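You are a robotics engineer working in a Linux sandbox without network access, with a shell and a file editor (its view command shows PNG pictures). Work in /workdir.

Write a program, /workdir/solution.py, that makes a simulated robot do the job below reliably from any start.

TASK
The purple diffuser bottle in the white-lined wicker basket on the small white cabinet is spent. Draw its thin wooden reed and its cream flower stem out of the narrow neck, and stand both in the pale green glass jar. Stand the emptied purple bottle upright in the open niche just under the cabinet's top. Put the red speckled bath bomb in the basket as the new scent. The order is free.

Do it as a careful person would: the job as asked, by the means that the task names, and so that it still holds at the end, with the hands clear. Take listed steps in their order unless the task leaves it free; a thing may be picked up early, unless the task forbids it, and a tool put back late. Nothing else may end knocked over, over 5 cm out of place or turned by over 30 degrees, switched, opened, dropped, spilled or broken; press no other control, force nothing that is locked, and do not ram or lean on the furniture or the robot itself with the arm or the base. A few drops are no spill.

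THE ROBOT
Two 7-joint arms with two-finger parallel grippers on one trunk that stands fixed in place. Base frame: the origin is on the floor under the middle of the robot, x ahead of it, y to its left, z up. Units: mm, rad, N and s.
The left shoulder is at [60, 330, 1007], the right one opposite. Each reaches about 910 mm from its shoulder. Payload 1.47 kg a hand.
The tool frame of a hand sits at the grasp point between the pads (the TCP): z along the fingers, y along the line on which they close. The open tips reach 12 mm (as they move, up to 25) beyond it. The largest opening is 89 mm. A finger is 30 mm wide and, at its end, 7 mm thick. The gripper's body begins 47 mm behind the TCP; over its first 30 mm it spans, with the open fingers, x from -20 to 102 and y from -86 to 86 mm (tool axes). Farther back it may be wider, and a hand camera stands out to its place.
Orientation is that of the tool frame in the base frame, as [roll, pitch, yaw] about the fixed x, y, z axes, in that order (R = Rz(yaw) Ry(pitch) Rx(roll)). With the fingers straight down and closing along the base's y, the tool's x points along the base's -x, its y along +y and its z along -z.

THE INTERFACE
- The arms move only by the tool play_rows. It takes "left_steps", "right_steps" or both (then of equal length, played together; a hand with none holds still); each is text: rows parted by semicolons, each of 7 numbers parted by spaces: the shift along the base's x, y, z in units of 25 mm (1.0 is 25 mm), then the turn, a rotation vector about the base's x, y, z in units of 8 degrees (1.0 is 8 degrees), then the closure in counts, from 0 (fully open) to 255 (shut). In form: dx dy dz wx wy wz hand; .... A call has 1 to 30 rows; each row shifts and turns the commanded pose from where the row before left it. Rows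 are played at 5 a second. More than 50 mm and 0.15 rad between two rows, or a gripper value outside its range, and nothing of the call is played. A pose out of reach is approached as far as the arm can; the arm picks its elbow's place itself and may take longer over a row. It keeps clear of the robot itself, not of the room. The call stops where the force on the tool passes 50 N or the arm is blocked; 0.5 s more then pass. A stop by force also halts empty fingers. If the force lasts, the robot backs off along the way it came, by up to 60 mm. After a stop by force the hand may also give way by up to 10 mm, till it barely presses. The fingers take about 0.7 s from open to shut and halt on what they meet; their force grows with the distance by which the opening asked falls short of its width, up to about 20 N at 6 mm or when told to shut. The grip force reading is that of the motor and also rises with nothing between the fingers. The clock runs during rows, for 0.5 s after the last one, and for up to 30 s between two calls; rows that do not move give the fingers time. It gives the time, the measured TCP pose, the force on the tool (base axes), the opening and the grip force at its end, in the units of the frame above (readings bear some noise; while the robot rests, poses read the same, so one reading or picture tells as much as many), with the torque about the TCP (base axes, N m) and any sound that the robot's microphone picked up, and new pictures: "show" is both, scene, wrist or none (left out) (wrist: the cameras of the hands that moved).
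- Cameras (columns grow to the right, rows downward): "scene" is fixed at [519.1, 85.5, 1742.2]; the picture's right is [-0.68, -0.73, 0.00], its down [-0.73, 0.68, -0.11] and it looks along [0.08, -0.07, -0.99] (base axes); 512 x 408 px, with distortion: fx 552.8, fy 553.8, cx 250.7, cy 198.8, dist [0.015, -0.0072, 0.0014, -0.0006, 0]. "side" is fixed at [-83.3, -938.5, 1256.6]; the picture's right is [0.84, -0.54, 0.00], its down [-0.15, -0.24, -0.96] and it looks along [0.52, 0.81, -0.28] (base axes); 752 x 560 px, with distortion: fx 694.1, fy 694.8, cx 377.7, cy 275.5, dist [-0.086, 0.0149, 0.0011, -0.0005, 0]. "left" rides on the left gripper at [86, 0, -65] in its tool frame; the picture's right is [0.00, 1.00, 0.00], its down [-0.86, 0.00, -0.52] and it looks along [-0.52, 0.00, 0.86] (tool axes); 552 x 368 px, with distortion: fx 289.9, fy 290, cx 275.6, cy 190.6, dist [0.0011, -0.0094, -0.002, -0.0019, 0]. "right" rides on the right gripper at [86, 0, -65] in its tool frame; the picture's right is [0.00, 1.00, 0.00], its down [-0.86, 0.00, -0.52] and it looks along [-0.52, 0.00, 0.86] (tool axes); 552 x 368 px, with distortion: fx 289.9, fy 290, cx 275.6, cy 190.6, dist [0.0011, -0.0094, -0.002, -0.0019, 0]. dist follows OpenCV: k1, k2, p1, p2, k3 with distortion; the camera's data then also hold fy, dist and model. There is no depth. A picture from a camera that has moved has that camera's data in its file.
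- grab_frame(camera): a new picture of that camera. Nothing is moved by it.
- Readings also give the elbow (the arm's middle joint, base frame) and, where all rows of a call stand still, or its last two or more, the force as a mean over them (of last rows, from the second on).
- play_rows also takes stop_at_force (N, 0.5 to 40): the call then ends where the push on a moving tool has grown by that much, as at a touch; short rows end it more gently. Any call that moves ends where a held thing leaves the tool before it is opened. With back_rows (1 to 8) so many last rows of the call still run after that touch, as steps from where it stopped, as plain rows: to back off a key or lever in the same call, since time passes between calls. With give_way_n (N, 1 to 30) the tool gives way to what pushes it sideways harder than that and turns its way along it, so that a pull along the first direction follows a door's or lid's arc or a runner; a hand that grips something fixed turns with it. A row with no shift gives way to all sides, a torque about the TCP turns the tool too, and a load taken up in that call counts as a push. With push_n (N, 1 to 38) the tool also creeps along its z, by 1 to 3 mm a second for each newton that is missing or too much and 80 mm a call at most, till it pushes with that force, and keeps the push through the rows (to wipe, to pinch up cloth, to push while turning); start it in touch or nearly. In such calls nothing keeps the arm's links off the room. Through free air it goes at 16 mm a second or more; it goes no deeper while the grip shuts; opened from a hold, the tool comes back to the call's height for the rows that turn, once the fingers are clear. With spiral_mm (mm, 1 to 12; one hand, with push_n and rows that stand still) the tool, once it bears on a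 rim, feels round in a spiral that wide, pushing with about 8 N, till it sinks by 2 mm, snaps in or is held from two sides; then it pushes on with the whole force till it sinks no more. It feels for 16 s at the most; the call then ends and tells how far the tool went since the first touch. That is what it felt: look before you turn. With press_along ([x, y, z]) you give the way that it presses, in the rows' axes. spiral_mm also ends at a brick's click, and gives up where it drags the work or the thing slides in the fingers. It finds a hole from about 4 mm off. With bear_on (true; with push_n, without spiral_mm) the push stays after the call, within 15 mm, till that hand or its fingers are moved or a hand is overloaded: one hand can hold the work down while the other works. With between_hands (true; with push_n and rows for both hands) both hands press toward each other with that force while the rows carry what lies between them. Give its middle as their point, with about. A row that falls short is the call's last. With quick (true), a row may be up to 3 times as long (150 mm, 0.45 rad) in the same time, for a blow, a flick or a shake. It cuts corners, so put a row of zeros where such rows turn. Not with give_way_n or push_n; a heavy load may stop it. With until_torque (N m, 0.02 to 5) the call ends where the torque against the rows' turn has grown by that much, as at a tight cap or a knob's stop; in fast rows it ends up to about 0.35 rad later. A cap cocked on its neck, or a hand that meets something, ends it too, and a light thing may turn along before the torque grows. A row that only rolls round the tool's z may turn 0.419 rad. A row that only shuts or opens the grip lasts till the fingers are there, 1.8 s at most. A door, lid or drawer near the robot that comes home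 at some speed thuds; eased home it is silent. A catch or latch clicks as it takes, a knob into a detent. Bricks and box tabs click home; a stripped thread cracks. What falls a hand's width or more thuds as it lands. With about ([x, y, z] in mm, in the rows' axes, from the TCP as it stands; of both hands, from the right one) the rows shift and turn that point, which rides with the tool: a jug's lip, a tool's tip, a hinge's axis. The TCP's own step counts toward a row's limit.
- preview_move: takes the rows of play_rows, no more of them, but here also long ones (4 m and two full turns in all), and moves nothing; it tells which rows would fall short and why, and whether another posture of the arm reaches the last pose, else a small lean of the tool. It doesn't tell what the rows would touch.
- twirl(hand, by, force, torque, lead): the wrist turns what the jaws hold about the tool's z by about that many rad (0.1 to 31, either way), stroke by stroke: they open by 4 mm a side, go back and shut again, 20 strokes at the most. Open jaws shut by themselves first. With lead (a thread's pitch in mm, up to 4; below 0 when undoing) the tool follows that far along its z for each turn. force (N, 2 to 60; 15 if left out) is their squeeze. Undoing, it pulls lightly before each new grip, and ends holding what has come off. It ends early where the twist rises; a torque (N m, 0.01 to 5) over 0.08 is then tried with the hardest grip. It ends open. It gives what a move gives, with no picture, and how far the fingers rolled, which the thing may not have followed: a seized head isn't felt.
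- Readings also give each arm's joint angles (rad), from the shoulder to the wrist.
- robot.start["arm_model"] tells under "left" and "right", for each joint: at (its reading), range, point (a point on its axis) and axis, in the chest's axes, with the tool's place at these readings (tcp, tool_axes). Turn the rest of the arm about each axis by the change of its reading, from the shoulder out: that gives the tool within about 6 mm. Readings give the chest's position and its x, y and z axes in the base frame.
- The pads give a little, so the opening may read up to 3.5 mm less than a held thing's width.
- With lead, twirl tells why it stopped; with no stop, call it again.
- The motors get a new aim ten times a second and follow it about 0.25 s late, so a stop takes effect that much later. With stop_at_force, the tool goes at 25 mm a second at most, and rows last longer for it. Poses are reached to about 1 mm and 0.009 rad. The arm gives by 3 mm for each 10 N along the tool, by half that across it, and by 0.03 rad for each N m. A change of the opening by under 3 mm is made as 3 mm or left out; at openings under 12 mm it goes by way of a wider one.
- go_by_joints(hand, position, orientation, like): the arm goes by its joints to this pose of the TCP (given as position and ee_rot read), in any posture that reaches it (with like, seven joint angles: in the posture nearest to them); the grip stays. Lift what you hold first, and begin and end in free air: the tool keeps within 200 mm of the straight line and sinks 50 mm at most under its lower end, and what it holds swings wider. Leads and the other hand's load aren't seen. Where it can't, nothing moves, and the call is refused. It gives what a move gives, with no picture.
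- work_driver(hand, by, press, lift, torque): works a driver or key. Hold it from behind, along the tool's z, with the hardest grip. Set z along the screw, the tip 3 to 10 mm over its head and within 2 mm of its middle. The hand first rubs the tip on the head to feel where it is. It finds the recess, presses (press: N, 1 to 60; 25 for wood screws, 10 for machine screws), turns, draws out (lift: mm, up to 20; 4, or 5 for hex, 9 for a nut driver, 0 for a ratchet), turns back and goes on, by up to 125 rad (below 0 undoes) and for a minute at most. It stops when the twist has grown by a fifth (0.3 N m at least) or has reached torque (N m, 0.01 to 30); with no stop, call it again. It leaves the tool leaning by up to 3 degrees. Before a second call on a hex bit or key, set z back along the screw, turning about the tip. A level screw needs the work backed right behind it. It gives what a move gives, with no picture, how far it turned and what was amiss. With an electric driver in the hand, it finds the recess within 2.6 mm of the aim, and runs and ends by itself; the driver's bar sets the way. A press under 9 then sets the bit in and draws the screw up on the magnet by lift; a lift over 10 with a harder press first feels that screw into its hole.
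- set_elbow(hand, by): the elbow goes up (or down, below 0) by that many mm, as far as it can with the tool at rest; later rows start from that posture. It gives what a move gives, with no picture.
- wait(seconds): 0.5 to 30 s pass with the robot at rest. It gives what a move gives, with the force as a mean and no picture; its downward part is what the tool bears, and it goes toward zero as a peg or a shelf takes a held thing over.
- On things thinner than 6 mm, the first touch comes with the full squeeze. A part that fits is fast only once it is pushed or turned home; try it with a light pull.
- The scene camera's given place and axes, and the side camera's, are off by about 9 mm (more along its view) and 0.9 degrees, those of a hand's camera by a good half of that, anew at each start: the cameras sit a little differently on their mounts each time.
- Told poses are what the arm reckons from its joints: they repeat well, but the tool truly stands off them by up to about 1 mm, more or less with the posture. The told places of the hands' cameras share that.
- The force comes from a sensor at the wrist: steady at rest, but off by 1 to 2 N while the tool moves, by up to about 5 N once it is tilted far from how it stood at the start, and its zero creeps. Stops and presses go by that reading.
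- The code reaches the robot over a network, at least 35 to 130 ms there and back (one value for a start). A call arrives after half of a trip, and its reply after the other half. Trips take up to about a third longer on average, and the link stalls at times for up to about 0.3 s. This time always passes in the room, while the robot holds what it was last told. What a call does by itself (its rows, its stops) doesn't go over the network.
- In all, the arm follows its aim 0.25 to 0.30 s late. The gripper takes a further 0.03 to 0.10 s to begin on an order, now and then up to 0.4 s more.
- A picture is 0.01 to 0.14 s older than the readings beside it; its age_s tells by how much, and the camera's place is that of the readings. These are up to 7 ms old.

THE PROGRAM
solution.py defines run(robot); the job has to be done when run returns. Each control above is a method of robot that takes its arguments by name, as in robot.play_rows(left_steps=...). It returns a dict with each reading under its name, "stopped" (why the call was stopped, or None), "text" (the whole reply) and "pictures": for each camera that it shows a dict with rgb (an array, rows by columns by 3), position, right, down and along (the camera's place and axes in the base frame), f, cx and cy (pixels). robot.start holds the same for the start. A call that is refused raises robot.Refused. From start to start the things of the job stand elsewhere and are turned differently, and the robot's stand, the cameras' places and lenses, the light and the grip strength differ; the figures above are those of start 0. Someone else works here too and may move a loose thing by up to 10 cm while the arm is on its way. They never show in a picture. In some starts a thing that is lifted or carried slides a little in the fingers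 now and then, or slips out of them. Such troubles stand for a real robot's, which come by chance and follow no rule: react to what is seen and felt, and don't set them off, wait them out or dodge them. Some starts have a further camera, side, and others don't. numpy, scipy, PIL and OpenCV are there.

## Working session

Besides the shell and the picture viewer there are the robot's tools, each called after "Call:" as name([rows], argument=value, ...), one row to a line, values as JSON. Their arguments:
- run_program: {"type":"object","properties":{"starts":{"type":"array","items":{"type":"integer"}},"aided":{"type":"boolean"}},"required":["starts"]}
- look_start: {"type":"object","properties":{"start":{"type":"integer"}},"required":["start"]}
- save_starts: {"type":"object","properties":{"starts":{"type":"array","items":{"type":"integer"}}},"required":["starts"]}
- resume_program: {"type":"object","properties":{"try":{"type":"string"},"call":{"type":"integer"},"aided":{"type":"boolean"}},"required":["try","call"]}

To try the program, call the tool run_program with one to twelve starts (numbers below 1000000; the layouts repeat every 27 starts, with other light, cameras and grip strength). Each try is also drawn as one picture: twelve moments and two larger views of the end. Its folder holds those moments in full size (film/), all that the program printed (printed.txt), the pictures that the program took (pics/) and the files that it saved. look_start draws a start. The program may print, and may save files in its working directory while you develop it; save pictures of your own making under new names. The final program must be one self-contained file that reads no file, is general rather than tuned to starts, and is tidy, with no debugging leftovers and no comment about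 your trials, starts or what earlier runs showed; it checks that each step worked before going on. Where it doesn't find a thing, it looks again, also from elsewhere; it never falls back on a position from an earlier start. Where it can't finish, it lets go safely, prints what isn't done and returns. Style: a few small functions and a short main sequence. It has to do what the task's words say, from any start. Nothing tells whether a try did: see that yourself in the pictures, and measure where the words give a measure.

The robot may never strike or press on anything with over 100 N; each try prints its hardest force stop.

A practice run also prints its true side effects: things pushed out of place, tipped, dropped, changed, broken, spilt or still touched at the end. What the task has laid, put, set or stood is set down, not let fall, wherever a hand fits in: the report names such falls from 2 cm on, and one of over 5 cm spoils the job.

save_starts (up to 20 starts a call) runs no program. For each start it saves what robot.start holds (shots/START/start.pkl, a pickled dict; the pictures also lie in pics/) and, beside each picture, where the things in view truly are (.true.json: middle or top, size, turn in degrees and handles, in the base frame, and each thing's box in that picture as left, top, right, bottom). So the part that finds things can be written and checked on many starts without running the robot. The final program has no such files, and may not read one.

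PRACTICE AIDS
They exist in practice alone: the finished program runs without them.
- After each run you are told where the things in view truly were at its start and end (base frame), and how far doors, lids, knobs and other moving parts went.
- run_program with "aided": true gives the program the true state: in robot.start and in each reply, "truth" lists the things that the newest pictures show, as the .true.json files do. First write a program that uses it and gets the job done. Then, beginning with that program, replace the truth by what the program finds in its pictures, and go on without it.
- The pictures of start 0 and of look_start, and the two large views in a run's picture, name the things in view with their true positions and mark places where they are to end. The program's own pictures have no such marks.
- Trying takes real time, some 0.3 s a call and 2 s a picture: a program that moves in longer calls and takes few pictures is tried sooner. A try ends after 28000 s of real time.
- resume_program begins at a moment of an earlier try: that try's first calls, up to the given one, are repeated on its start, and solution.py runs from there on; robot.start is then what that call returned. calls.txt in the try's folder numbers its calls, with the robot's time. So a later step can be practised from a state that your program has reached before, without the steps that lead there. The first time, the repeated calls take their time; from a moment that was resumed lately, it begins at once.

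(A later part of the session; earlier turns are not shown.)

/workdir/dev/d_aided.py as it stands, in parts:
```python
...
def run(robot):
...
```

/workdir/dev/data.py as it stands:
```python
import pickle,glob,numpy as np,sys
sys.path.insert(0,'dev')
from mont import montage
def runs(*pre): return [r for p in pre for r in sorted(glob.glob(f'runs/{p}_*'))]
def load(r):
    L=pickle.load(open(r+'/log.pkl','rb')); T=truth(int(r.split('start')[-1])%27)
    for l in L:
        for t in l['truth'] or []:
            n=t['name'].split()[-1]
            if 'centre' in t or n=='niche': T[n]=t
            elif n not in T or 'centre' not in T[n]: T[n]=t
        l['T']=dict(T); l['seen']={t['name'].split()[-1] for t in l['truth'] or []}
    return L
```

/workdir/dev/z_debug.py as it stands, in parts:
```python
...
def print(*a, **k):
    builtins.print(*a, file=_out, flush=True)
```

```bash
cd /workdir; cat dev/c_see.py
```

```text
# ---------------------------------------------------------------- pictures

def blur(image, sigma):
    return cv2.GaussianBlur(image, (0, 0), sigma)


def ramp(values, low, high):
    return np.clip((values - low) / (high - low), 0, 1)


def thin(image, low, high):
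    """A map of the narrow lines that stand out above their surroundings."""
    ridges = cv2.morphologyEx(blur(image, .8), cv2.MORPH_TOPHAT, cv2.getStructuringElement(cv2.MORPH_ELLIPSE, (13, 13)))
    return blur(ramp(ridges, low, high), 1.5)


def colour_cast(rgb):
    """The tint of the picture's white and grey parts."""
    pixels = rgb[::3, ::3].reshape(-1, 3)
    pixels = pixels[(pixels.min(1) > 80) & (pixels.max(1) < 235)]
    tints, cast = pixels / pixels.mean(1, keepdims=True), np.array([.98, 1, 1.02])
    for radius in (.12, .07, .05):
        alike = np.linalg.norm(tints - cast, axis=1) < radius
        cast = np.median(tints[alike], 0) if alike.any() else cast
    return cast.astype(np.float32)


class View:
    """A picture of a hand's camera, as maps of the colours sought."""

    def __init__(self, picture, correction):
        self.axes = np.column_stack([picture['right'], picture['down'], picture['along']])
        self.place = picture['position'] + self.axes @ correction
        self.lens = np.array([[picture['f'], 0, picture['cx']], [0, picture.get('fy', picture['f']), picture['cy']], [0, 0, 1]])
        grid = cv2.initUndistortRectifyMap(self.lens, np.array(picture.get('dist', np.zeros(5))), None, self.lens,
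                                           picture['rgb'].shape[1::-1], cv2.CV_32FC1)
        rgb = blur(cv2.remap(picture['rgb'].astype(np.float32), *grid, cv2.INTER_LINEAR, borderMode=cv2.BORDER_REPLICATE), .6)
        cast = colour_cast(rgb)
        self.rgb = np.minimum(rgb / cast, 255 / cast.max())
        grey = self.rgb.mean(2)
        r, g, b = np.moveaxis(self.rgb / (grey[..., None] + 25), 2, 0)
        lit = ramp(grey / np.percentile(grey, 80), .3, .42)
        self.light, self.blue = np.log(grey + 25), np.log(self.rgb[..., 2] + 25)
        self.cyan, self.yellow = (g + b) / 2 - r, np.minimum(r, g + .05) - b
        self.straw = thin(self.yellow, .02, .07)
        self.colour = {'bomb': blur(ramp(r - g - abs(g - b), .03, .12), 1),
                       'bottle': ramp(np.minimum(b - g, 3 * (r - g) + .05), .06, .16),
                       'jar': ramp(blur(np.minimum(g - r + .015, g - b), 1), .02, .05) * lit}

    def project(self, points):
        q = (points - self.place) @ self.axes @ self.lens.T
        return q[..., :2] / np.maximum(q[..., 2:], 1)

    def sample(self, image, pixels):
        return cv2.remap(image, pixels.astype(np.float32), None, cv2.INTER_LINEAR, borderMode=cv2.BORDER_REPLICATE)

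    def inside(self, pixels):
        return ((pixels > 2) & (pixels < np.array(self.light.shape[::-1]) - 3)).all(-1)

    def across(self, image, starts, ends, side, count):
        """An image's values left of, on and right of many sets of lines, and whether those lie in the picture."""
        a, b = self.project(starts), self.project(ends)
        normal = unit(b - a + 1e-6)[..., None, ::-1] * [side, -side]
        pixels = np.linspace(a, b, 2 * count + 1, axis=-2)[..., 1::2, :]
        values = [self.sample(image, (pixels + k * normal).reshape(len(a), -1, 2)) for k in (1, 0, -1)]
        return (*values, self.inside(pixels).reshape(len(a), -1))

    def erase(self, points):
        """Takes what lies within some points out of the map of stems."""
        hull = cv2.convexHull(self.project(points).round().astype(np.int32))
        cv2.polylines(cv2.fillConvexPoly(self.straw, hull, 0), [hull], True, 0, 9)

    # Each of the following fits is told for many guesses at once, and is about 1 at best.

    def body_fit(self, name, p, axes):
        """How well a body's colour fills its outline and ends there."""
        image, ways = self.colour[name], slant(np.arange(0, 360, 10), 90)[:, :2]
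        pixels = self.project(riding(BODY[name], p, axes)).astype(np.float32)
        edge = np.take_along_axis(pixels, (ways.astype(np.float32) @ pixels.swapaxes(1, 2)).argmax(2)[..., None], 1)
        middle = edge.mean(1, keepdims=True)
        step = sum(self.sample(image, edge - d * ways) - self.sample(image, edge + d * ways) for d in (1, 2.5, 4)) / 3
        filling = sum(self.sample(image, middle + t * (edge - middle)) for t in (.4, .75)) / 2
        return ((.6 * step + .4 * filling) * self.inside(edge)).mean(1)

    def edge_fit(self, image, edges, p, axes, contrast, sides=(1.5, 3, 6)):
        """How clearly an image is higher on the left of some edges than on their right."""
        starts, ends = riding(edges[:, 0], p, axes), riding(edges[:, 1], p, axes)
        samples = [self.across(image, starts, ends, side, 12) for side in sides]
        return np.mean([(np.tanh((left - right) / contrast) * seen).mean(1) for left, _, right, seen in samples], 0)

    def line_fit(self, p, axes, start, end):
        """How clearly a stretch of a stem shows. A stem seen end on counts for little."""
        line = riding(np.outer([start, end], UP), p, axes)
        left, on, right, seen = self.across(self.straw, line[:, :1], line[:, 1:], 7, 30)
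        breadth = np.linalg.norm(np.cross(axes[..., 2], unit(line[:, 0] - self.place)), axis=1)
        return (np.maximum(on - np.maximum(left, right), 0) * seen).mean(1) * ramp(breadth, .1, .45)

    def petal_fit(self, p, axes):
        """How clearly the sixteen petals of the flower show."""
        angles = np.arange(64) * 360 / 64
        ring = riding(HEAD_MIDDLE + 27 * slant(0, angles), p, axes)
        wave = self.sample(self.blue, self.project(ring)) * np.exp(16j * np.radians(angles))
        return np.tanh((abs(wave.reshape(-1, 4, 16).mean(2)).mean(1) + wave.mean(1).real) / .1)


# ---------------------------------------------------------------- finding things

def floor_poses(x):
    """Poses on the floor, from rows of x, y and yaw."""
    return x * [1, 1, 0], turn(UP, x[..., 2])


def camera_correction(shots):
    """How far a hand's camera sits off its told place, in its own axes, from the open fingers in (picture, pose) pairs."""
    views, y = [(View(picture, np.zeros(3)), pose) for picture, pose in shots], FULL_OPEN / 2
    edges = np.array([[[15, y + 7, 1], [15, y + 7, 9]], [[15, y + 6, 12], [15, y + 1, 12]],
                      [[11, y, 12], [-11, y, 12]], [[-15, y, 8], [-15, y, -16]]])
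    edges = np.vstack([edges, edges[:, ::-1] * [1, -1, 1]])

    def score(x):
        return -sum(view.edge_fit(view.light, edges, p - x @ view.axes.T, axes, .6, (1, 2, 4, 8)) for view, (p, axes) in views)
    return search(score, [-14, -14, -24], [14, 14, 24], 3000, 9)[0]


def find_body(name, views, middle, within):
    """Where an upright body stands, within some distances of a place, and how well it fits there."""
    def score(x):
        return np.mean([view.body_fit(name, x, UPRIGHT) for view in views], 0)
    return search(score, middle - np.array(within), middle + np.array(within), int(200 + within[0] * within[1] / 30), 7)


def find_cabinet(views, middle):
    """The cabinet's x, y and yaw, from the edges of its top, its left side and the slit under its niche."""
    edges = np.array([[[102, -180, 782], [102, -20, 782]], [[-100, -194, 779], [100, -194, 779]],
                      [[-105, 170, 782], [-105, -170, 782]], [[-105, 187, 760], [-105, 187, 570]],
                      [[-103, -150, 560], [-103, 120, 560]], [[-97, 120, 560], [-97, -150, 560]]])

    def score(x):
        return np.mean([view.edge_fit(view.light, edges, *floor_poses(x), .15) for view in views], 0)
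    return search(score, middle - [90, 150, 15], middle + [90, 150, 15], 5000, 8)


def basket_sides(half_x, half_y, z):
    corners = np.array([[half_x, -half_y, z], [half_x, half_y, z], [-half_x, half_y, z], [-half_x, -half_y, z]])
    following = np.roll(corners, -1, 0)
    return np.stack([.88 * corners + .12 * following, .12 * corners + .88 * following], 1)


def find_basket(views, middle, within):
    """The basket's x, y and yaw, from its white rim and the band of wicker below."""
    def fit(view, poses):
        eye = (view.place - level(middle, 0)) @ turn(UP, middle[2])
        facing = np.array([eye[0] > 110, eye[1] > 125, eye[0] < -110, eye[1] < -125])
        rim = np.where(facing[:, None, None], basket_sides(80, 95, 869)[:, ::-1], basket_sides(87, 102, 869))
        wicker = np.vstack([basket_sides(83, 98, 829)[facing, ::-1], basket_sides(77, 91, 784)[facing]])
        band = view.edge_fit(view.yellow, wicker, *poses, .12) * facing.sum() / 3 if facing.any() else 0
        return view.edge_fit(view.light, rim, *poses, .1) + band

    def score(x):
        return np.mean([fit(view, floor_poses(x)) for view in views], 0)
    return search(score, middle - within, middle + within, int(400 + within[0] * within[1] / 2), 8)


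def find_tin(views, basket):
    """The pose of the tin that stands on edge in the basket, from the rings of dots on its lid."""
    circle, weights = slant(np.arange(0, 360, 15), 90), {3: -1, 16: .7, 24: -.7, 35: .8, 39: .8, 48: -.6}
    inside = box(basket, [-78, -93, 0], [78, 93, 1000])

    def poses(x):
        return x * [1, 1, 0] + 829 * UP, aim(x[..., 2], 0)

    def fit(view, p, axes):
        facing = (unit(p - view.place) * axes[..., 2]).sum(1) > .25
        return facing * sum(weight * view.sample(view.cyan, view.project(riding(radius * circle, p, axes))).mean(1)
                            for radius, weight in weights.items())

    def score(x):
        excess = np.maximum(inside(riding(rings((42, 0), (42, 28))[::5], *poses(x))).max(1), 0)
        return np.max([fit(view, *poses(x)) for view in views], 0) - .01 * excess
    x, best = search(score, [basket[0] - 70, basket[1] - 85, -30], [basket[0] + 70, basket[1] + 85, 130], 10000, 8)
    return poses(x), best


def find_stem(name, views, vessel, base):
    """The pose of a stem that leans in the bottle or in the jar, and how well it fits."""
    floor, mouth, mouth_r, floor_r, least, most = {'bottle': (6, 106, 9.5, 19, 0, 19), 'jar': (4, 74, 27, 26, 24, 39)}[vessel]

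    def poses(x):
        azimuth, lean, slack, aside, spin = x.T
        axes = turn(slant(azimuth + 90, 90), lean) @ turn(UP, spin)
        rest = base + mouth * UP + (mouth_r - slack[..., None]) * slant(azimuth + aside, 90)
        return rest - (mouth - floor) / axes[..., 2:, 2] * axes[..., 2], axes

    def fit(view, pose):
        if name == 'reed':
            shaft, tip = view.line_fit(*pose, 110, 196), view.line_fit(*pose, 196, 228)
            return .3 * shaft + .7 * np.sqrt(shaft * tip)
        if vessel == 'jar':
            return .25 * view.petal_fit(*pose) + .75 * view.line_fit(*pose, 35, 122)
        return .75 * view.petal_fit(*pose) + .25 * view.line_fit(*pose, 90, 150)

    def score(x):
        pose = poses(x)
        excess = np.maximum(np.hypot(*(pose[0] - base)[:, :2].T) - floor_r, 0)
        return np.mean([fit(view, pose) for view in views], 0) - .03 * excess
    x = search(score, [-180, least, 0, -60, -180], [180, most, 7, 60, 180], 4000 if name == 'reed' else 15000)[0]
    within = np.array([180 / (1 + x[1]), 3, 3, 20, 180])
    x, best = max((search(score, x - k * within, x + k * within, 3000, 8) for k in (1, .15)), key=lambda found: found[1])
    return poses(x), best


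def find_held(hand, views, before=None):
    """Corrects where a thing sits in the fingers, between which it can shift and turn. A stem is told from what lies
    behind it by a view from before it came."""
    name, (p, axes) = hand.thing, hand.pose
    if before:
        views[0].straw = np.maximum(thin(views[0].yellow - before.yellow, .025, .07), thin(views[0].light - before.light, .06, .16))

    def holds(x):
        spin = turn(np.array([0, 1, 0]), x[..., 1])
        return spin @ hand.hold[0] + x * [1, 0, 1], spin @ hand.hold[1]

    def fit(view, pose):
        if name == 'reed':
            ends = [view.line_fit(*pose, *a) - view.line_fit(*pose, *b) for a, b in (((0, 20), (-22, -2)), ((215, 231), (233, 253)))]
            return .6 * view.line_fit(*pose, 0, 170) + .2 * sum(ends)
        if name == 'flower':
            end = view.line_fit(*pose, 0, 20) - view.line_fit(*pose, -22, -2)
            return .55 * view.line_fit(*pose, 0, 122) + .2 * end + .25 * view.petal_fit(*pose)
        return view.body_fit(name, *pose)

    def score(x):
        place, frame = holds(x)
        pose = p + place @ axes.T, axes @ frame
        return np.mean([fit(view, pose) for view in views], 0) - .001 * np.hypot(x[:, 0], x[:, 2]) - .001 * abs(x[:, 1])
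    x, best = search(score, [-25, -25, -25], [25, 25, 25], 3000, 9)
    if best < .25:
        raise Trouble(f'the {name} is not to be seen in the {hand.name} hand')
    hand.hold = holds(x)


class World:
    """What has been found: the cabinet and the basket, the poses of the things, and in or on what each of them is."""

    def __init__(self):
        self.cabinet = self.basket = None
        self.poses, self.places = {}, dict.fromkeys(['tin', 'jar', *GOAL])

    def __getitem__(self, name):
        if not self.places[name]:
            raise Trouble(f'the {name} was not found')
        return self.poses[name][0]

    def note(self, name, place, pose):
        self.places[name], self.poses[name] = place, pose

    def locate_body(self, name, views):
        """Seeks a body on the cabinet's top and in the basket."""
        rise = BOMB_R if name == 'bomb' else 0
        middle, within = ([700, 0, 0], [260, 350, 0]) if self.cabinet is None else (self.cabinet, [110, 200, 0])
        p, _ = find_body(name, views, level(middle, TOP_Z + rise + 2), within)
        in_basket = name == 'bottle' if self.basket is None else box(self.basket, [-80, -95, 0], [80, 95, 1000])(p) < 0
        p, fit = find_body(name, views, level(p, (BASKET_FLOOR_Z if in_basket else TOP_Z) + rise), [12, 12, 0])
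        self.note(name, None if fit < .25 else 'basket' if in_basket else 'top', (p, UPRIGHT))

    def locate_stem(self, name, views):
        """Seeks a stem in the bottle, and then in the jar."""
        if self.places['bottle'] in ('basket', 'top') and self.places[name] != 'jar':
            pose, fit = find_stem(name, views, 'bottle', self['bottle'])
            if fit > {'reed': .15, 'flower': .35}[name]:
                return self.note(name, 'bottle', pose)
        for view in views:
            view.erase(riding(basket_sides(95, 110, 835)[:, 0], *floor_poses(self.basket)))
        pose, fit = find_stem(name, views, 'jar', self['jar'])
        self.note(name, 'jar' if fit > .2 else None, pose)

    def locate_basket(self, views):
        """Seeks the basket, first where it was, and the tin in it."""
        basket, fit = (None, 0) if self.basket is None else find_basket(views, self.basket, np.array([12, 12, 8]))
        if fit < .5:
            basket, fit = find_basket(views, level(self['bottle'], 0) if self.basket is None else self.basket, np.array([100, 100, 25]))
        if fit < .5:
            raise Trouble('the basket was not found')
        self.basket = basket
        pose, fit = find_tin(views, basket)
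        if fit > .12:
            self.note('tin', 'basket', pose)

    def locate_all(self, views):
        for name in ('jar', 'bomb', 'bottle'):
            if self.places[name] != 'niche':
                self.locate_body(name, views)
        if self.cabinet is None:
            cabinet, fit = find_cabinet(views, level(self['jar'] + self['bomb'] + 2 * self['bottle'], 0) / 4)
            if fit < .25:
                raise Trouble('the cabinet was not found')
            self.cabinet = cabinet
        self.locate_basket(views)
        self.locate_stem('reed', views)
        if self.places['reed'] == 'jar':
            for view in views:
                view.erase(riding(BODY['reed'][4:], *self.poses['reed']))
        self.locate_stem('flower', views)
```

```bash
cd /workdir; cat dev/d_aided.py; cat dev/z_debug.py; cat dev/pe.py; cat dev/lay.py
```

```text
def snap(robot, cam, tag):
    rep = robot.grab_frame(camera=cam); DEBUG_pic(tag, cam, rep); return rep

def refresh(robot, world, tag, *cams):
    for cam in cams: snap(robot, cam, tag)
    for n, t in SEEN.items():
        c = np.array(t.get('centre', t.get('top')))
        if n == 'niche': world['cabinet'] = np.r_[c[:2], 0]
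        if n == 'basket': world['basket'] = np.r_[c[:2], 3]
        if n == 'jar': world['jar'] = level(c, TOP_Z)
        if n == 'bomb': world['bomb'] = c + UP
        if n == 'bottle': world['bottle'] = c - 54 * UP
        if n == 'tin': world['tin'] = (c, slant(t['yaw'] + 90, 90))
    for n in STEM_LENGTH:
        t = SEEN[n]; c = np.array(t['centre'])
        if n == 'flower': world['fyaw'] = t['yaw']
        if t['foot_top_z'][0] > 800: continue
        if np.linalg.norm((c - world['bottle'])[:2]) < 25 or t['tilt'] < 20:
            d = c - world['bottle']; u = slant(np.degrees(np.arctan2(d[1], d[0])), t['tilt'])
        else:
            d = c - world['jar']; u = slant(np.degrees(np.arctan2(d[1], d[0])), t['tilt'])
        world[n] = (c - u * (115.5 if n == 'reed' else 96), u)
    world.setdefault('basket', np.r_[world['bottle'][:2] + [-40, 40], 3])
    world.setdefault('tin', (level(world['basket'], 829) + [-10, 15, 0], slant(78, 90)))

def viewpoint(target, yaw, pitch, distance, z):
    axes = aim(yaw, pitch)
    return level(target - distance * slant(yaw, 90), z) - axes @ [86, 0, -65], axes

def overview(hand, world):
    return viewpoint(world['bottle'] + [0, -50, 0], *{'left': (-20, 25, 280), 'right': (45, 22, 310)}[hand.name], 1190)

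def exit_way(axes, swing):
    return (axes @ (slant(0, swing) * [1, 1, -1])[..., None])[..., 0]

def plan_bomb(hand, world, placing, skip, depth=8):
    shapes = obstacles(world, 'bomb', *skip)
    cloud = hand_cloud(66 if placing else 72)
    def poses(x):
        axes = aim(x[..., 0], x[..., 1], x[..., 2])
        if placing:
            middle = level(world['basket'], BASKET_FLOOR_Z + BOMB_R) + x[..., 5:8] @ turn(UP, world['basket'][2]).T
        else:
            middle = world['bomb'] + 0 * axes[..., 0]
        return middle - x[..., 3:4] * axes[..., 2], axes, exit_way(axes, x[..., 4]), middle
    def score(x):
        p, axes, out, middle = poses(x)
        s = np.minimum(REACH - np.maximum(stretch(hand.name, p, axes), stretch(hand.name, p + 90 * out, axes)), 0) - 30
        ok = s >= -30
        room = [clearance(cloud, p[ok] + d * out[ok], axes[ok], shapes) for d in (0, 20, 45, 80)]
        room += [np.min([f(middle[ok] + d * out[ok]) for f in shapes], 0) - BOMB_R + 4 for d in (20, 45, 70, 100)]
        if placing: room.append(np.min([f(middle[ok] + 15 * UP) for f in shapes], 0) - BOMB_R + 2)
        s[ok] = np.minimum(np.min(room, 0), 14) - .4 * (x[ok, 3] - 4) * (not placing) - (.3 * x[ok, 7] if placing else 0) - .005 * abs(x[ok, 2])
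        return s
    h = heading(hand.name, level(world['basket'], 0) if placing else world['bomb'])
    low, high = [h - 40, 30, -120, 4, -25], [h + 40, 88, 120, 12, 25]
    if placing:
        low[3] = high[3] = depth
        low, high = low + [-45, -60, 0], high + [45, 60, 12]
    x, s = search(score, low, high)
    print('   plan bomb', placing, x.round(), round(s, 1))
    return (*poses(x), x)

def lip_grasp(world):
    axes = aim(heading('left', world['bottle']), 35)
    return world['bottle'] + 101 * UP - 8 * axes[:, 2], axes

def reserved(R, world):
    clouds = []
    for p, axes, out in (plan_bomb(R, world, False, ['reed', 'flower'])[:3], plan_bomb(R, world, True, ['reed', 'flower', 'bottle'])[:3], (*lip_grasp(world), -lip_grasp(world)[1][:, 2])):
        clouds += [hand_cloud(72) @ axes.T + p + d * out for d in (0, 50, 100)]
    return np.vstack(clouds)

def in_jar(jar, azimuth):
    return level(jar, 787) - 22 * slant(azimuth, 90), slant(azimuth, 34)

def plan_release(L, world, name, f_tool, upright, keep):
    shapes = obstacles(world, name) + L.other.shapes()[:2]
    fixed = obstacles(world, 'jar', 'reed', 'flower', 'cabinet')
    best = None
    for az in range(0, 360, 15):
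        foot, u = in_jar(world['jar'], az)
        free = min(f(keep).min() for f in stem_shapes(name, foot, u))
        top = foot + np.outer(np.linspace(100, STEM_LENGTH[name], 6), u)
        free = min(free, min(f(top).min() for f in fixed + (stem_shapes('flower', *world['flower']) if name == 'reed' else [])) - (HEAD_R if name == 'flower' else 0) + 5)
        for dy in (-15, 0, 15, 30):
            axes0 = turn(UP, heading('left', world['jar']) + dy - np.degrees(np.arctan2(upright[1, 2], upright[0, 2]))) @ upright
            axes = turn(slant(az + 90, 90), 28) @ axes0
            p = level(world['jar'], JAR_FLOOR_Z + 2) - 18 * slant(az, 90) - axes @ f_tool
            p0 = level(world['jar'], 900) - axes0 @ f_tool
            room = min(clearance(hand_cloud(50), p - d * axes[:, 2], axes, shapes) for d in (0, 60))
            s = min(free, 40) + min(room, 25) * 1.5 + 3 * min(REACH - 10 - max(stretch('left', p, axes), stretch('left', p0, axes0)), 0) - abs(dy) / 10
            if best is None or s > best[0]: best = (s, az, dy, free, room, axes0, (p, axes))
    print('   release', name, np.round(best[:5]))
    return best[1], best[5], best[6]

def stem_grasp(world, name):
    foot, along = world[name]
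    tilt = Rot.align_vectors([along], [UP])[0].as_matrix()
    if name == 'reed':
        axes = tilt @ aim(heading('left', foot), 35)
        return foot + 208 * along - 8 * axes[:, 2], axes, foot
    yaw = (world['fyaw'] + 110) % 180 - 110
    axes = tilt @ aim(yaw, 35)
    return foot + 160 * along - 34 * tilt @ slant(yaw, 90), axes, foot + 5 * slant(yaw + 90, 90)

def move_stem(robot, L, R, world, name):
    L.travel(overview(L, world), obstacles(world)); R.travel(overview(R, world), obstacles(world)); refresh(robot, world, name + ' survey', 'left', 'right', 'scene')
    keep = reserved(R, world)
    p, axes, foot = stem_grasp(world, name)
    tilt = Rot.align_vectors([world[name][1]], [UP])[0].as_matrix()
    f_tool = axes.T @ (foot - p)
    def carry(foot, axes): return foot - axes @ f_tool, axes
    az, axes0, end = plan_release(L, world, name, f_tool, tilt.T @ axes, keep)
    L.asked = 44
    L.travel((p - 90 * level(axes[:, 2], 0), axes), obstacles(world), then=[(p, axes), (p + 135 * UP, axes), carry(level(world['jar'], 930), axes0), end]); refresh(robot, world, name + ' pre', 'left', 'right')
    p, axes, foot = stem_grasp(world, name)
    upright = Rot.align_vectors([world[name][1]], [UP])[0].as_matrix().T @ axes
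    f_tool = axes.T @ (foot - p)
    L.move((p - 30 * axes[:, 2], axes), (p, axes), step=15); L.grip(0); print('   held', L.width, L.reading['left_grip_force']); refresh(robot, world, name + ' shut', 'left', 'right')
    L.move(carry(world['bottle'] + 16 * UP, upright), carry(world['bottle'] + 140 * UP, upright), step=15); refresh(robot, world, name + ' lifted', 'right', 'scene')
    L.load = np.linspace(f_tool, 0, 20)
    R.travel(viewpoint(world['jar'], 62, 15, 290, 1110), obstacles(world, name)); refresh(robot, world, name + ' bg', 'right')
    az, axes0, end = plan_release(L, world, name, f_tool, upright, keep)
    L.travel(carry(level(world['jar'], 905), axes0), obstacles(world, name), step=25, then=[end]); refresh(robot, world, name + ' hover', 'right', 'left', 'scene')
    az, axes0, end = plan_release(L, world, name, f_tool, upright, keep)
    jar = world['jar']
    L.move(carry(level(jar, 875), axes0), step=25); snap(robot, 'right', name + ' over')
    L.move(carry(level(jar, 797), axes0), end, step=12, angle=.07); refresh(robot, world, name + ' leaned', 'right')
    L.grip(44 if name == 'reed' else 60); L.load = np.zeros((0, 3))
    L.move(shifted(end, -70 * end[1][:, 2]), step=15); refresh(robot, world, name + ' clear', 'right', 'left')

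def move_bottle(robot, L, R, world):
    L.travel(overview(L, world), obstacles(world)); R.travel(overview(R, world), obstacles(world)); refresh(robot, world, 'bottle survey', 'left', 'right', 'scene')
    ra = aim(45, 22); na = aim(15, 22); q = np.array([500., 0, 1053]); e = level(world['cabinet'], NICHE_Z + 33) + [-45, -10, 0]; o = e + [-115, 0, 22]
    R.travel((np.array([420., -170, 1100]), aim(45, 20)), obstacles(world), then=[(q - 70 * ra[:, 2], ra), (q, ra), (level(o, 1050), na), (o, na), (e, na)])
    p, axes = lip_grasp(world)
    S = np.array([500., 0, 1020]); sa = aim(-45, 35); base = axes.T @ (world['bottle'] - p)
    L.asked = 56
    L.travel((p - 100 * axes[:, 2], axes), obstacles(world), then=[(p, axes), (p + 230 * UP, axes), (S - sa @ base, sa)]); refresh(robot, world, 'bottle pre', 'left')
    p, axes = lip_grasp(world)
    L.move((p, axes), step=15); L.grip(0); print('   held', L.width); refresh(robot, world, 'bottle shut', 'left')
    L.move((p + 110 * UP, axes), step=15); refresh(robot, world, 'bottle lifted', 'scene', 'left')
    L.load = np.vstack([globe(base * k, 24) for k in (.4, .8)])
    L.travel((S - sa @ base, sa), obstacles(world, 'bottle'), step=25); refresh(robot, world, 'bottle station', 'right', 'left')
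    q = world['bottle'] + 33 * UP - 3 * ra[:, 2]
    base = ra.T @ (world['bottle'] - q)
    spot = level(world['cabinet'], NICHE_Z) + [-45, -10, 0]
    end = (spot - na @ base, na)
    out = shifted(end, [-115, 0, 22])
    R.asked = 70
    R.move((q - 70 * ra[:, 2], ra)); refresh(robot, world, 'bottle take', 'right')
    R.move((q, ra), step=15); R.grip(0); print('   held', R.width); snap(robot, 'right', 'both')
    L.grip(48); L.load = np.zeros((0, 3)); p, axes = L.pose
    L.move((p - 80 * axes[:, 2] + 20 * UP, axes), step=20); refresh(robot, world, 'bottle passed', 'left', 'right')
    L.move((np.array([420., 240, 1100]), aim(-20, 30)))
    R.load = np.vstack([globe(base + ra.T @ UP * k, 22) for k in (22, 60, 88)])
    R.travel(out, obstacles(world, 'bottle'), step=30, then=[end]); snap(robot, 'right', 'niche front')
    R.move(shifted(end, 12 * UP), step=20)
    print('   touch', R.feel(shifted(end, -8 * UP), 4)); refresh(robot, world, 'bottle down', 'right')
    R.grip(64); R.load = np.zeros((0, 3))
    R.move(shifted(R.pose, -50 * na[:, 2]), out, step=20); refresh(robot, world, 'bottle stands', 'right')

def move_bomb(robot, L, R, world):
    R.travel(overview(R, world), obstacles(world)); L.travel(overview(L, world), obstacles(world)); refresh(robot, world, 'bomb survey', 'left', 'right', 'scene')
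    L.move(shifted(L.pose, [-40, 110, 0]))
    p, axes, out, middle, x = plan_bomb(R, world, False, [])
    R.asked = 72
    R.travel((p + 90 * out, axes), obstacles(world), then=[(p, axes)]); refresh(robot, world, 'bomb pre', 'right', 'left')
    if np.linalg.norm(world['bomb'] - middle) > 3:
        p, axes, out, middle, x = plan_bomb(R, world, False, [])
        R.travel((p + 90 * out, axes), obstacles(world), then=[(p, axes)])
    R.move((p, axes), step=12); R.grip(0); print('   held', R.width); refresh(robot, world, 'bomb shut', 'right')
    R.move((p + 100 * out, axes), step=15); refresh(robot, world, 'bomb lifted', 'right')
    R.load = globe([0, 0, x[3]], BOMB_R)
    p, axes, out, middle, x = plan_bomb(R, world, True, [], x[3])
    high = (level(middle, 1040) - 90 * slant(30, 90), aim(30, 45))
    R.travel(high, obstacles(world, 'bomb'), step=25); refresh(robot, world, 'bomb high', 'right')
    R.travel((p + 100 * out, axes), obstacles(world, 'bomb'), step=25, then=[(p, axes)]); refresh(robot, world, 'bomb over', 'right', 'left')
    R.move((p + 20 * out, axes), step=15); print('   touch', R.feel((p, axes), 5)); refresh(robot, world, 'bomb down', 'left')
    R.grip(66); R.load = np.zeros((0, 3))
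    R.move((p + 100 * out, axes), step=12); refresh(robot, world, 'bomb in', 'right')
    R.travel(overview(R, world | {'bottle': level(world['basket'], 0) + [40, -40, 0]}), obstacles(world)); refresh(robot, world, 'end', 'right', 'left', 'scene')

def run(robot):
    L, R = Hand(robot, 'left'), Hand(robot, 'right'); L.other, R.other = R, L
    world = {}
    try:
        DEBUG_truth(robot.start, 'start'); refresh(robot, world, None)
        home = world['bottle'].copy()
        global overview
        plain = overview
        overview = lambda hand, w: plain(hand, {'bottle': level(w['basket'], 0) + [40, -40, 0]})
        R.move((np.array([370., -220, 1170]), R.pose[1]))
        L.unfold(220); R.unfold(-220)
        for job in (lambda: move_stem(robot, L, R, world, 'flower'), lambda: move_stem(robot, L, R, world, 'reed'), lambda: move_bottle(robot, L, R, world), lambda: move_bomb(robot, L, R, world)):
            for attempt in range(2):
                try:
                    job(); break
                except Trouble as t:
                    print('  !! TROUBLE', t)
                    for h in (L, R):
                        snap(robot, h.name, 'trouble'); robot.wait(seconds=1); snap(robot, 'scene', 'trouble')
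                        if h.asked == 0:
                            h.grip(50); h.load = np.zeros((0, 3)); h.play(trace([h.pose, shifted(h.pose, -50 * h.pose[1][:, 2])], 20, .1))
                    if any(SEEN[n].get('tilt', 0) > 45 for n in ('bottle', 'reed', 'flower')): raise
    except Exception as e:
        import traceback; print('  !! FAIL', traceback.format_exc()[-500:])
    finally:
        DEBUG_save(robot)


import pickle
LOG = []
MOVES = []
SEEN = {}
NAMES = ('niche', 'basket', 'jar', 'bomb', 'bottle', 'tin', 'reed', 'flower')
HANDS = {}
def DEBUG_truth(rep, tag):
    for t in rep.get('truth') or []:
        n = t['name'].split()[-1]
        if n not in NAMES: continue
        c = np.array(t.get('centre', t.get('top')))
        if 'centre' not in t: c[2] = {'jar': 820, 'basket': 826}.get(n, c[2])
        old = SEEN.get(n)
        rel = {}
        for k, h in HANDS.items():
            p, R = h.pose
            if h.asked == 0 and np.linalg.norm(c - p) < 125: rel[k] = R.T @ (c - p)
        SEEN[n] = dict(t, c=c, rel=rel)
        if old is None or np.linalg.norm(old['c'] - c) < 1.8: 
            if old is not None: SEEN[n]['c'] = old['c']
            continue
        both = [k for k in rel if k in old['rel']]
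        if both and min(np.linalg.norm(rel[k] - old['rel'][k]) for k in both) < 2.5: continue
        print(f"  !! t{rep.get('clock', 0):.0f} {tag}: {n} {old['c']} -> {c} yaw {t.get('yaw')} tilt {t.get('tilt')} z {t.get('foot_top_z')}", *[f'inhand {old["rel"][k]}->{rel[k]}' for k in both])
def DEBUG_move(h):
    r = h.reading; HANDS[h.name] = h
    MOVES.append(dict(hand=h.name, t=r['clock'], q=r[h.name+'_joint angles'], p=r[h.name+'_position'], w=h.width))
    for line in r['text'].split('\n'):
        if not line.startswith(('left_', 'right_', 'clock', 'chest', 'left joints', 'right joints', 'truth')) and 'as much as was asked' not in line: print('  !! TEXT', f"t{r['clock']:.0f}", line[:200])
    DEBUG_truth(r, 'move')
def DEBUG_arrive(h, goal):
    p, R = h.pose; r = h.reading
    e = np.linalg.norm(p-goal[0]); a = Rot.from_matrix(R @ goal[1].T).magnitude()
    print(f"   t{r['clock']:.0f} {h.name[0]} at {p.round(0)} err {e:.1f} {np.degrees(a):.1f} q {np.round(r[h.name+'_joint angles'], 1)} F {r[h.name+'_wrist_force']} w {h.width} g {r[h.name+'_grip_force']}")
def DEBUG_route(h, routes, best, wanted, cost, n):
    print('  ', '!!' if cost - n > 60 else '', 'route', h.name, [r is best for r in routes].index(True), 'wanted', round(float(wanted)), 'lack', round(float(cost - n) / 20, 1))
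def DEBUG_posture(h, present, best, q):
    print('  ', '!!' if max(present, -9 if best is None else best) < -.9 else '', 'posture', h.name, round(present, 2), best if best is None else round(best, 2), q)
def DEBUG_pic(tag, cam, rep):
    LOG.append(dict(tag=tag, cam=cam, pic=rep['pictures'][cam], truth=rep.get('truth'), t=rep.get('clock'),
                    read={k: v for k, v in rep.items() if k.startswith(('left_', 'right_'))}))
    DEBUG_truth(rep, tag)
def DEBUG_save(robot):
    pickle.dump(LOG, open('log.pkl', 'wb')); pickle.dump(dict(moves=MOVES, start=robot.start), open('moves.pkl', 'wb'))
    print('.' * 2600 if False else '')
np.set_printoptions(precision=1, suppress=True, linewidth=200)
import builtins
_out = open('trace.txt', 'w')
def print(*a, **k):
    builtins.print(*a, file=_out, flush=True)
exec(open('dev/lay.py').read()); exec(open('dev/c_see.py').read()); exec(open('dev/data.py').read())
MOUNT_AXES=np.column_stack([[0,1,0],unit(np.array([-.857,0,-.515])),unit(np.array([-.515,0,.857]))])
def pose_of(l): 
    p=l['pic']; A=np.column_stack([p['right'],p['down'],p['along']]); R=A@MOUNT_AXES.T
    return np.array(p['position'])-R@[86,0,-65],R
def tpos(l,n):
    t=l['T'][n]; c=np.array(t.get('centre',t.get('top')))
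    return {'jar':level(c,TOP_Z),'bottle':c-54*UP}.get(n,c)
def draw(im,view,pts,col=(0,0,255),k=1,r=12):
    for u,v in view.project(np.reshape(pts,(-1,3))): cv2.circle(im,(int((u+.5)*k*16-8),int((v+.5)*k*16-8)),r,col,-1,cv2.LINE_AA,4)
def img(view,k=1): return cv2.resize(np.clip(view.rgb,0,255).astype(np.uint8)[:,:,::-1],None,fx=k,fy=k,interpolation=cv2.INTER_CUBIC)
def corrections(r,L):
    import os
    if not os.path.exists(r+'/corr.pkl'):
        st=pickle.load(open(r+'/moves.pkl','rb'))['start']; C={}
        for cam in ('left','right'):
            ls=[dict(pic=st['pictures'][cam]),[l for l in L if l['cam']==cam][0]]
            C[cam]=camera_correction([(l['pic'],pose_of(l)) for l in ls])
        pickle.dump(C,open(r+'/corr.pkl','wb'))
    return pickle.load(open(r+'/corr.pkl','rb'))
def first(L,tag,cam):
    for l in L:
        if l['tag']==tag and l['cam']==cam: return l
def each(*pre):
    for r in runs(*pre):
        L=load(r); C=corrections(r,L)
        def get(tag,cam):
            l=first(L,tag,cam)
            if l is None: return None
            v=View(l['pic'],C[cam]); v.l=l; return v
        yield r[5:],L,get
def crop(im,c,h,w,k):
    im=cv2.copyMakeBorder(im,h*k,h*k,w*k,w*k,0); u,v=(int(c[0]*k)+w*k,int(c[1]*k)+h*k); return im[max(v-h*k,0):v+h*k,max(u-w*k,0):u+w*k]
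def loop(hx,hy,z,n=14):
    c=[[-hx,-hy,z],[hx,-hy,z],[hx,hy,z],[-hx,hy,z],[-hx,-hy,z]]
    return np.vstack([np.linspace(a,b,n) for a,b in zip(c,c[1:])])
import pickle, json, glob, numpy as np
exec(open('dev/a_geom.py').read()); exec(open('dev/b_rig.py').read())
np.set_printoptions(precision=1, suppress=True, linewidth=200)
def truth(s):
    T={}
    for f in glob.glob(f'shots/{s}/pics/*.true.json'):
        d=json.load(open(f)); d=d if isinstance(d,list) else d.get('things',d)
        for t in d: T[t['name'].split()[-1]]=t
    return T
def world_of(s):
    T=truth(s); c=lambda n: np.array(T[n].get('centre',T[n].get('top')))
    w={'cabinet':np.r_[c('niche')[:2],0],'jar':level(c('jar'),TOP_Z),'bomb':c('bomb')+UP,'bottle':c('bottle')-54*UP}
    w['basket']=np.r_[w['bottle'][:2]+[-40,40],3]; w['tin']=(level(w['basket'],829)+[-10,15,0],slant(78,90))
    w['reed']=(w['bottle']+[4,-8,6],UP); w['flower']=(w['bottle']+[-4,-8,6],UP)
    return w
def start_of(s): return pickle.load(open(f'shots/{s}/start.pkl','rb'))
```

```bash
cd /workdir; cat dev/data.py; cat dev/mont.py; cat /tmp/t.py | head -50; nproc; free -g; ls shots; ls runs/008_start1 runs/008_start1/film; cat runs/008_start1/calls.txt | head -30
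```

```text
import pickle,glob,numpy as np,sys
sys.path.insert(0,'dev')
from mont import montage
def runs(*pre): return [r for p in pre for r in sorted(glob.glob(f'runs/{p}_*'))]
def load(r):
    L=pickle.load(open(r+'/log.pkl','rb')); T=truth(int(r.split('start')[-1])%27)
    for l in L:
        for t in l['truth'] or []:
            n=t['name'].split()[-1]
            if 'centre' in t or n=='niche': T[n]=t
            elif n not in T or 'centre' not in T[n]: T[n]=t
        l['T']=dict(T); l['seen']={t['name'].split()[-1] for t in l['truth'] or []}
    return L
import sys,pickle,cv2,numpy as np
def montage(ims,cols,path,size=None):
    size=size or (max(i.shape[1] for i in ims),max(i.shape[0] for i in ims))
    out=[]
    for im in ims:
        s=min(size[0]/im.shape[1],size[1]/im.shape[0])
        im=cv2.resize(im,None,fx=s,fy=s,interpolation=cv2.INTER_AREA if s<1 else cv2.INTER_CUBIC)
        c=np.zeros((size[1],size[0],3),np.uint8); c[:im.shape[0],:im.shape[1]]=im[:size[1],:size[0]]; out.append(c)
    while len(out)%cols: out.append(out[0]*0)
    cv2.imwrite(path,np.vstack([np.hstack(out[i:i+cols]) for i in range(0,len(out),cols)]))
if __name__=='__main__':
    L=pickle.load(open(sys.argv[1]+'/log.pkl','rb'))
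    idx=[int(a) for a in sys.argv[4:]] or range(len(L))
    ims=[]
    for i in idx:
        im=L[i]['pic']['rgb'][:,:,::-1].copy(); cv2.putText(im,f"{i} {L[i]['cam']} {L[i]['tag']}",(4,14),0,0.45,(0,0,255),1); ims.append(im)
    w=int(sys.argv[3])
    montage(ims,int(sys.argv[2]),'v/m.jpg',(w,w*2//3))
exec(open('dev/pe.py').read())
import time
for r,L,get in each('008'):
    for tag,n,ves in (('flower survey','flower','bottle'),('flower pre','flower','bottle'),('reed survey','flower','bottle'),('reed survey','flower','jar'),('bottle survey','flower','jar'),('flower survey','flower','jar'),
       ('flower survey','reed','bottle'),('reed survey','reed','bottle'),('reed pre','reed','bottle'),('bottle survey','reed','bottle'),('bottle survey','reed','jar'),('reed survey','reed','jar')):
        V=[get(tag,'left'),get(tag,'right')]
        if None in V: continue
        T=V[1].l['T'][n]; base=tpos(V[1].l,ves); t=time.time()
        b,_=find_body(ves,V,base,np.array([10,10,0]))
        if tag=='bottle survey' and n=='flower':
            (f,a,c),s=find_stem('reed',V,ves,b)
            for v in V: v.erase(f+40*a,f+231*a)
        (f,a,c),s=find_stem(n,V,ves,b)
        mid=f+a*(115.5 if n=='reed' else 96)+(5*np.cross(c,a) if n=='flower' else 0)
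        e=mid-T['centre']
        print(r[4:],tag,n,ves,'fit %.2f'%s,*((e.round(),'tilt %.0f/%d'%(np.degrees(np.arccos(a[2])),T['tilt']),'yaw %.0f/%d'%(np.degrees(np.arctan2(c[1],c[0])),T['yaw']) if n=='flower' else '') if (np.linalg.norm((T['centre']-base)[:2])<50) else ('absent',)))
2
               total        used        free      shared  buff/cache   available
Mem:               3           0           3           0           0           3
Swap:              0           0           0
0
1
10
11
12
13
14
15
16
17
18
19
2
20
21
22
23
24
25
26
3
4
5
6
7
8
9
runs/008_start1:
calls.txt
corr.pkl
film
film.png
log.pkl
moves.pkl
pics
printed.txt
solution.py
trace.txt

runs/008_start1/film:
00_0s.png
01_22s.png
02_41s.png
03_55s.png
04_77s.png
05_87s.png
06_110s.png
07_122s.png
08_146s.png
09_184s.png
10_207s.png
11_245s.png
1 1.6 s play_rows
2 2.6 s play_rows
3 8.0 s play_rows
4 8.8 s play_rows
5 14.2 s play_rows
6 17.0 s play_rows
7 19.0 s go_by_joints
8 21.8 s play_rows
9 21.9 s grab_frame
10 22.0 s grab_frame
11 22.0 s grab_frame
12 29.5 s go_by_joints
13 31.4 s go_by_joints
14 33.3 s go_by_joints
15 34.9 s play_rows
16 35.0 s grab_frame
17 35.0 s grab_frame
18 36.9 s play_rows
19 38.1 s play_rows
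20 38.1 s grab_frame
21 38.2 s grab_frame
22 40.8 s play_rows
23 40.9 s grab_frame
24 41.0 s grab_frame
25 43.0 s play_rows
26 43.1 s grab_frame
27 45.6 s go_by_joints
28 47.1 s go_by_joints
29 48.7 s go_by_joints
30 51.3 s play_rows
```

View /workdir/start0/pics/000_side.png

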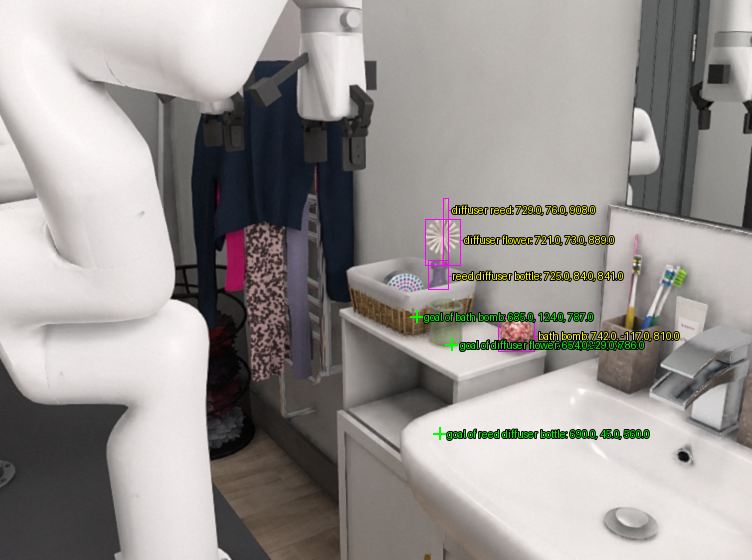

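```bash
cd /workdir; python3 - <<'E'
import pickle
L=pickle.load(open('runs/008_start1/log.pkl','rb'))
print([(i,l['cam'][0],l['tag']) for i,l in enumerate(L)])
idx=[i for i,l in enumerate(L) if (l['tag'],l['cam']) in [('flower survey','left'),('flower survey','right'),('flower pre','left'),('flower hover','right'),('reed hover','right'),('reed leaned','right'),('bottle pre','left'),('bottle station','right'),('niche front','right'),('bottle stands','right'),('bomb pre','right'),('bomb over','right')]]
import subprocess
subprocess.run(['python3','dev/mont.py','runs/008_start1','3','480']+[str(i) for i in idx])
E
```

```text
[(0, 'l', 'flower survey'), (1, 'r', 'flower survey'), (2, 's', 'flower survey'), (3, 'l', 'flower pre'), (4, 'r', 'flower pre'), (5, 'l', 'flower shut'), (6, 'r', 'flower shut'), (7, 'r', 'flower lifted'), (8, 's', 'flower lifted'), (9, 'r', 'flower bg'), (10, 'r', 'flower hover'), (11, 'l', 'flower hover'), (12, 's', 'flower hover'), (13, 'l', 'trouble'), (14, 's', 'trouble'), (15, 'r', 'trouble'), (16, 's', 'trouble'), (17, 'l', 'flower survey'), (18, 'r', 'flower survey'), (19, 's', 'flower survey'), (20, 'l', 'trouble'), (21, 's', 'trouble'), (22, 'r', 'trouble'), (23, 's', 'trouble'), (24, 'l', 'reed survey'), (25, 'r', 'reed survey'), (26, 's', 'reed survey'), (27, 'l', 'reed pre'), (28, 'r', 'reed pre'), (29, 'l', 'reed shut'), (30, 'r', 'reed shut'), (31, 'r', 'reed lifted'), (32, 's', 'reed lifted'), (33, 'r', 'reed bg'), (34, 'r', 'reed hover'), (35, 'l', 'reed hover'), (36, 's', 'reed hover'), (37, 'r', 'reed over'), (38, 'r', 'reed leaned'), (39, 'r', 'reed clear'), (40, 'l', 'reed clear'), (41, 'l', 'bottle survey'), (42, 'r', 'bottle survey'), (43, 's', 'bottle survey'), (44, 'l', 'bottle pre'), (45, 'l', 'bottle shut'), (46, 's', 'bottle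 lifted'), (47, 'l', 'bottle lifted'), (48, 'r', 'bottle station'), (49, 'l', 'bottle station'), (50, 'r', 'bottle take'), (51, 'r', 'both'), (52, 'l', 'bottle passed'), (53, 'r', 'bottle passed'), (54, 'r', 'niche front'), (55, 'r', 'bottle down'), (56, 'r', 'bottle stands'), (57, 'l', 'bomb survey'), (58, 'r', 'bomb survey'), (59, 's', 'bomb survey'), (60, 'r', 'bomb pre'), (61, 'l', 'bomb pre'), (62, 'r', 'bomb shut'), (63, 'r', 'bomb lifted'), (64, 'r', 'bomb high'), (65, 'r', 'bomb over'), (66, 'l', 'bomb over'), (67, 'l', 'bomb down'), (68, 'r', 'bomb in'), (69, 'r', 'end'), (70, 'l', 'end'), (71, 's', 'end')]
```

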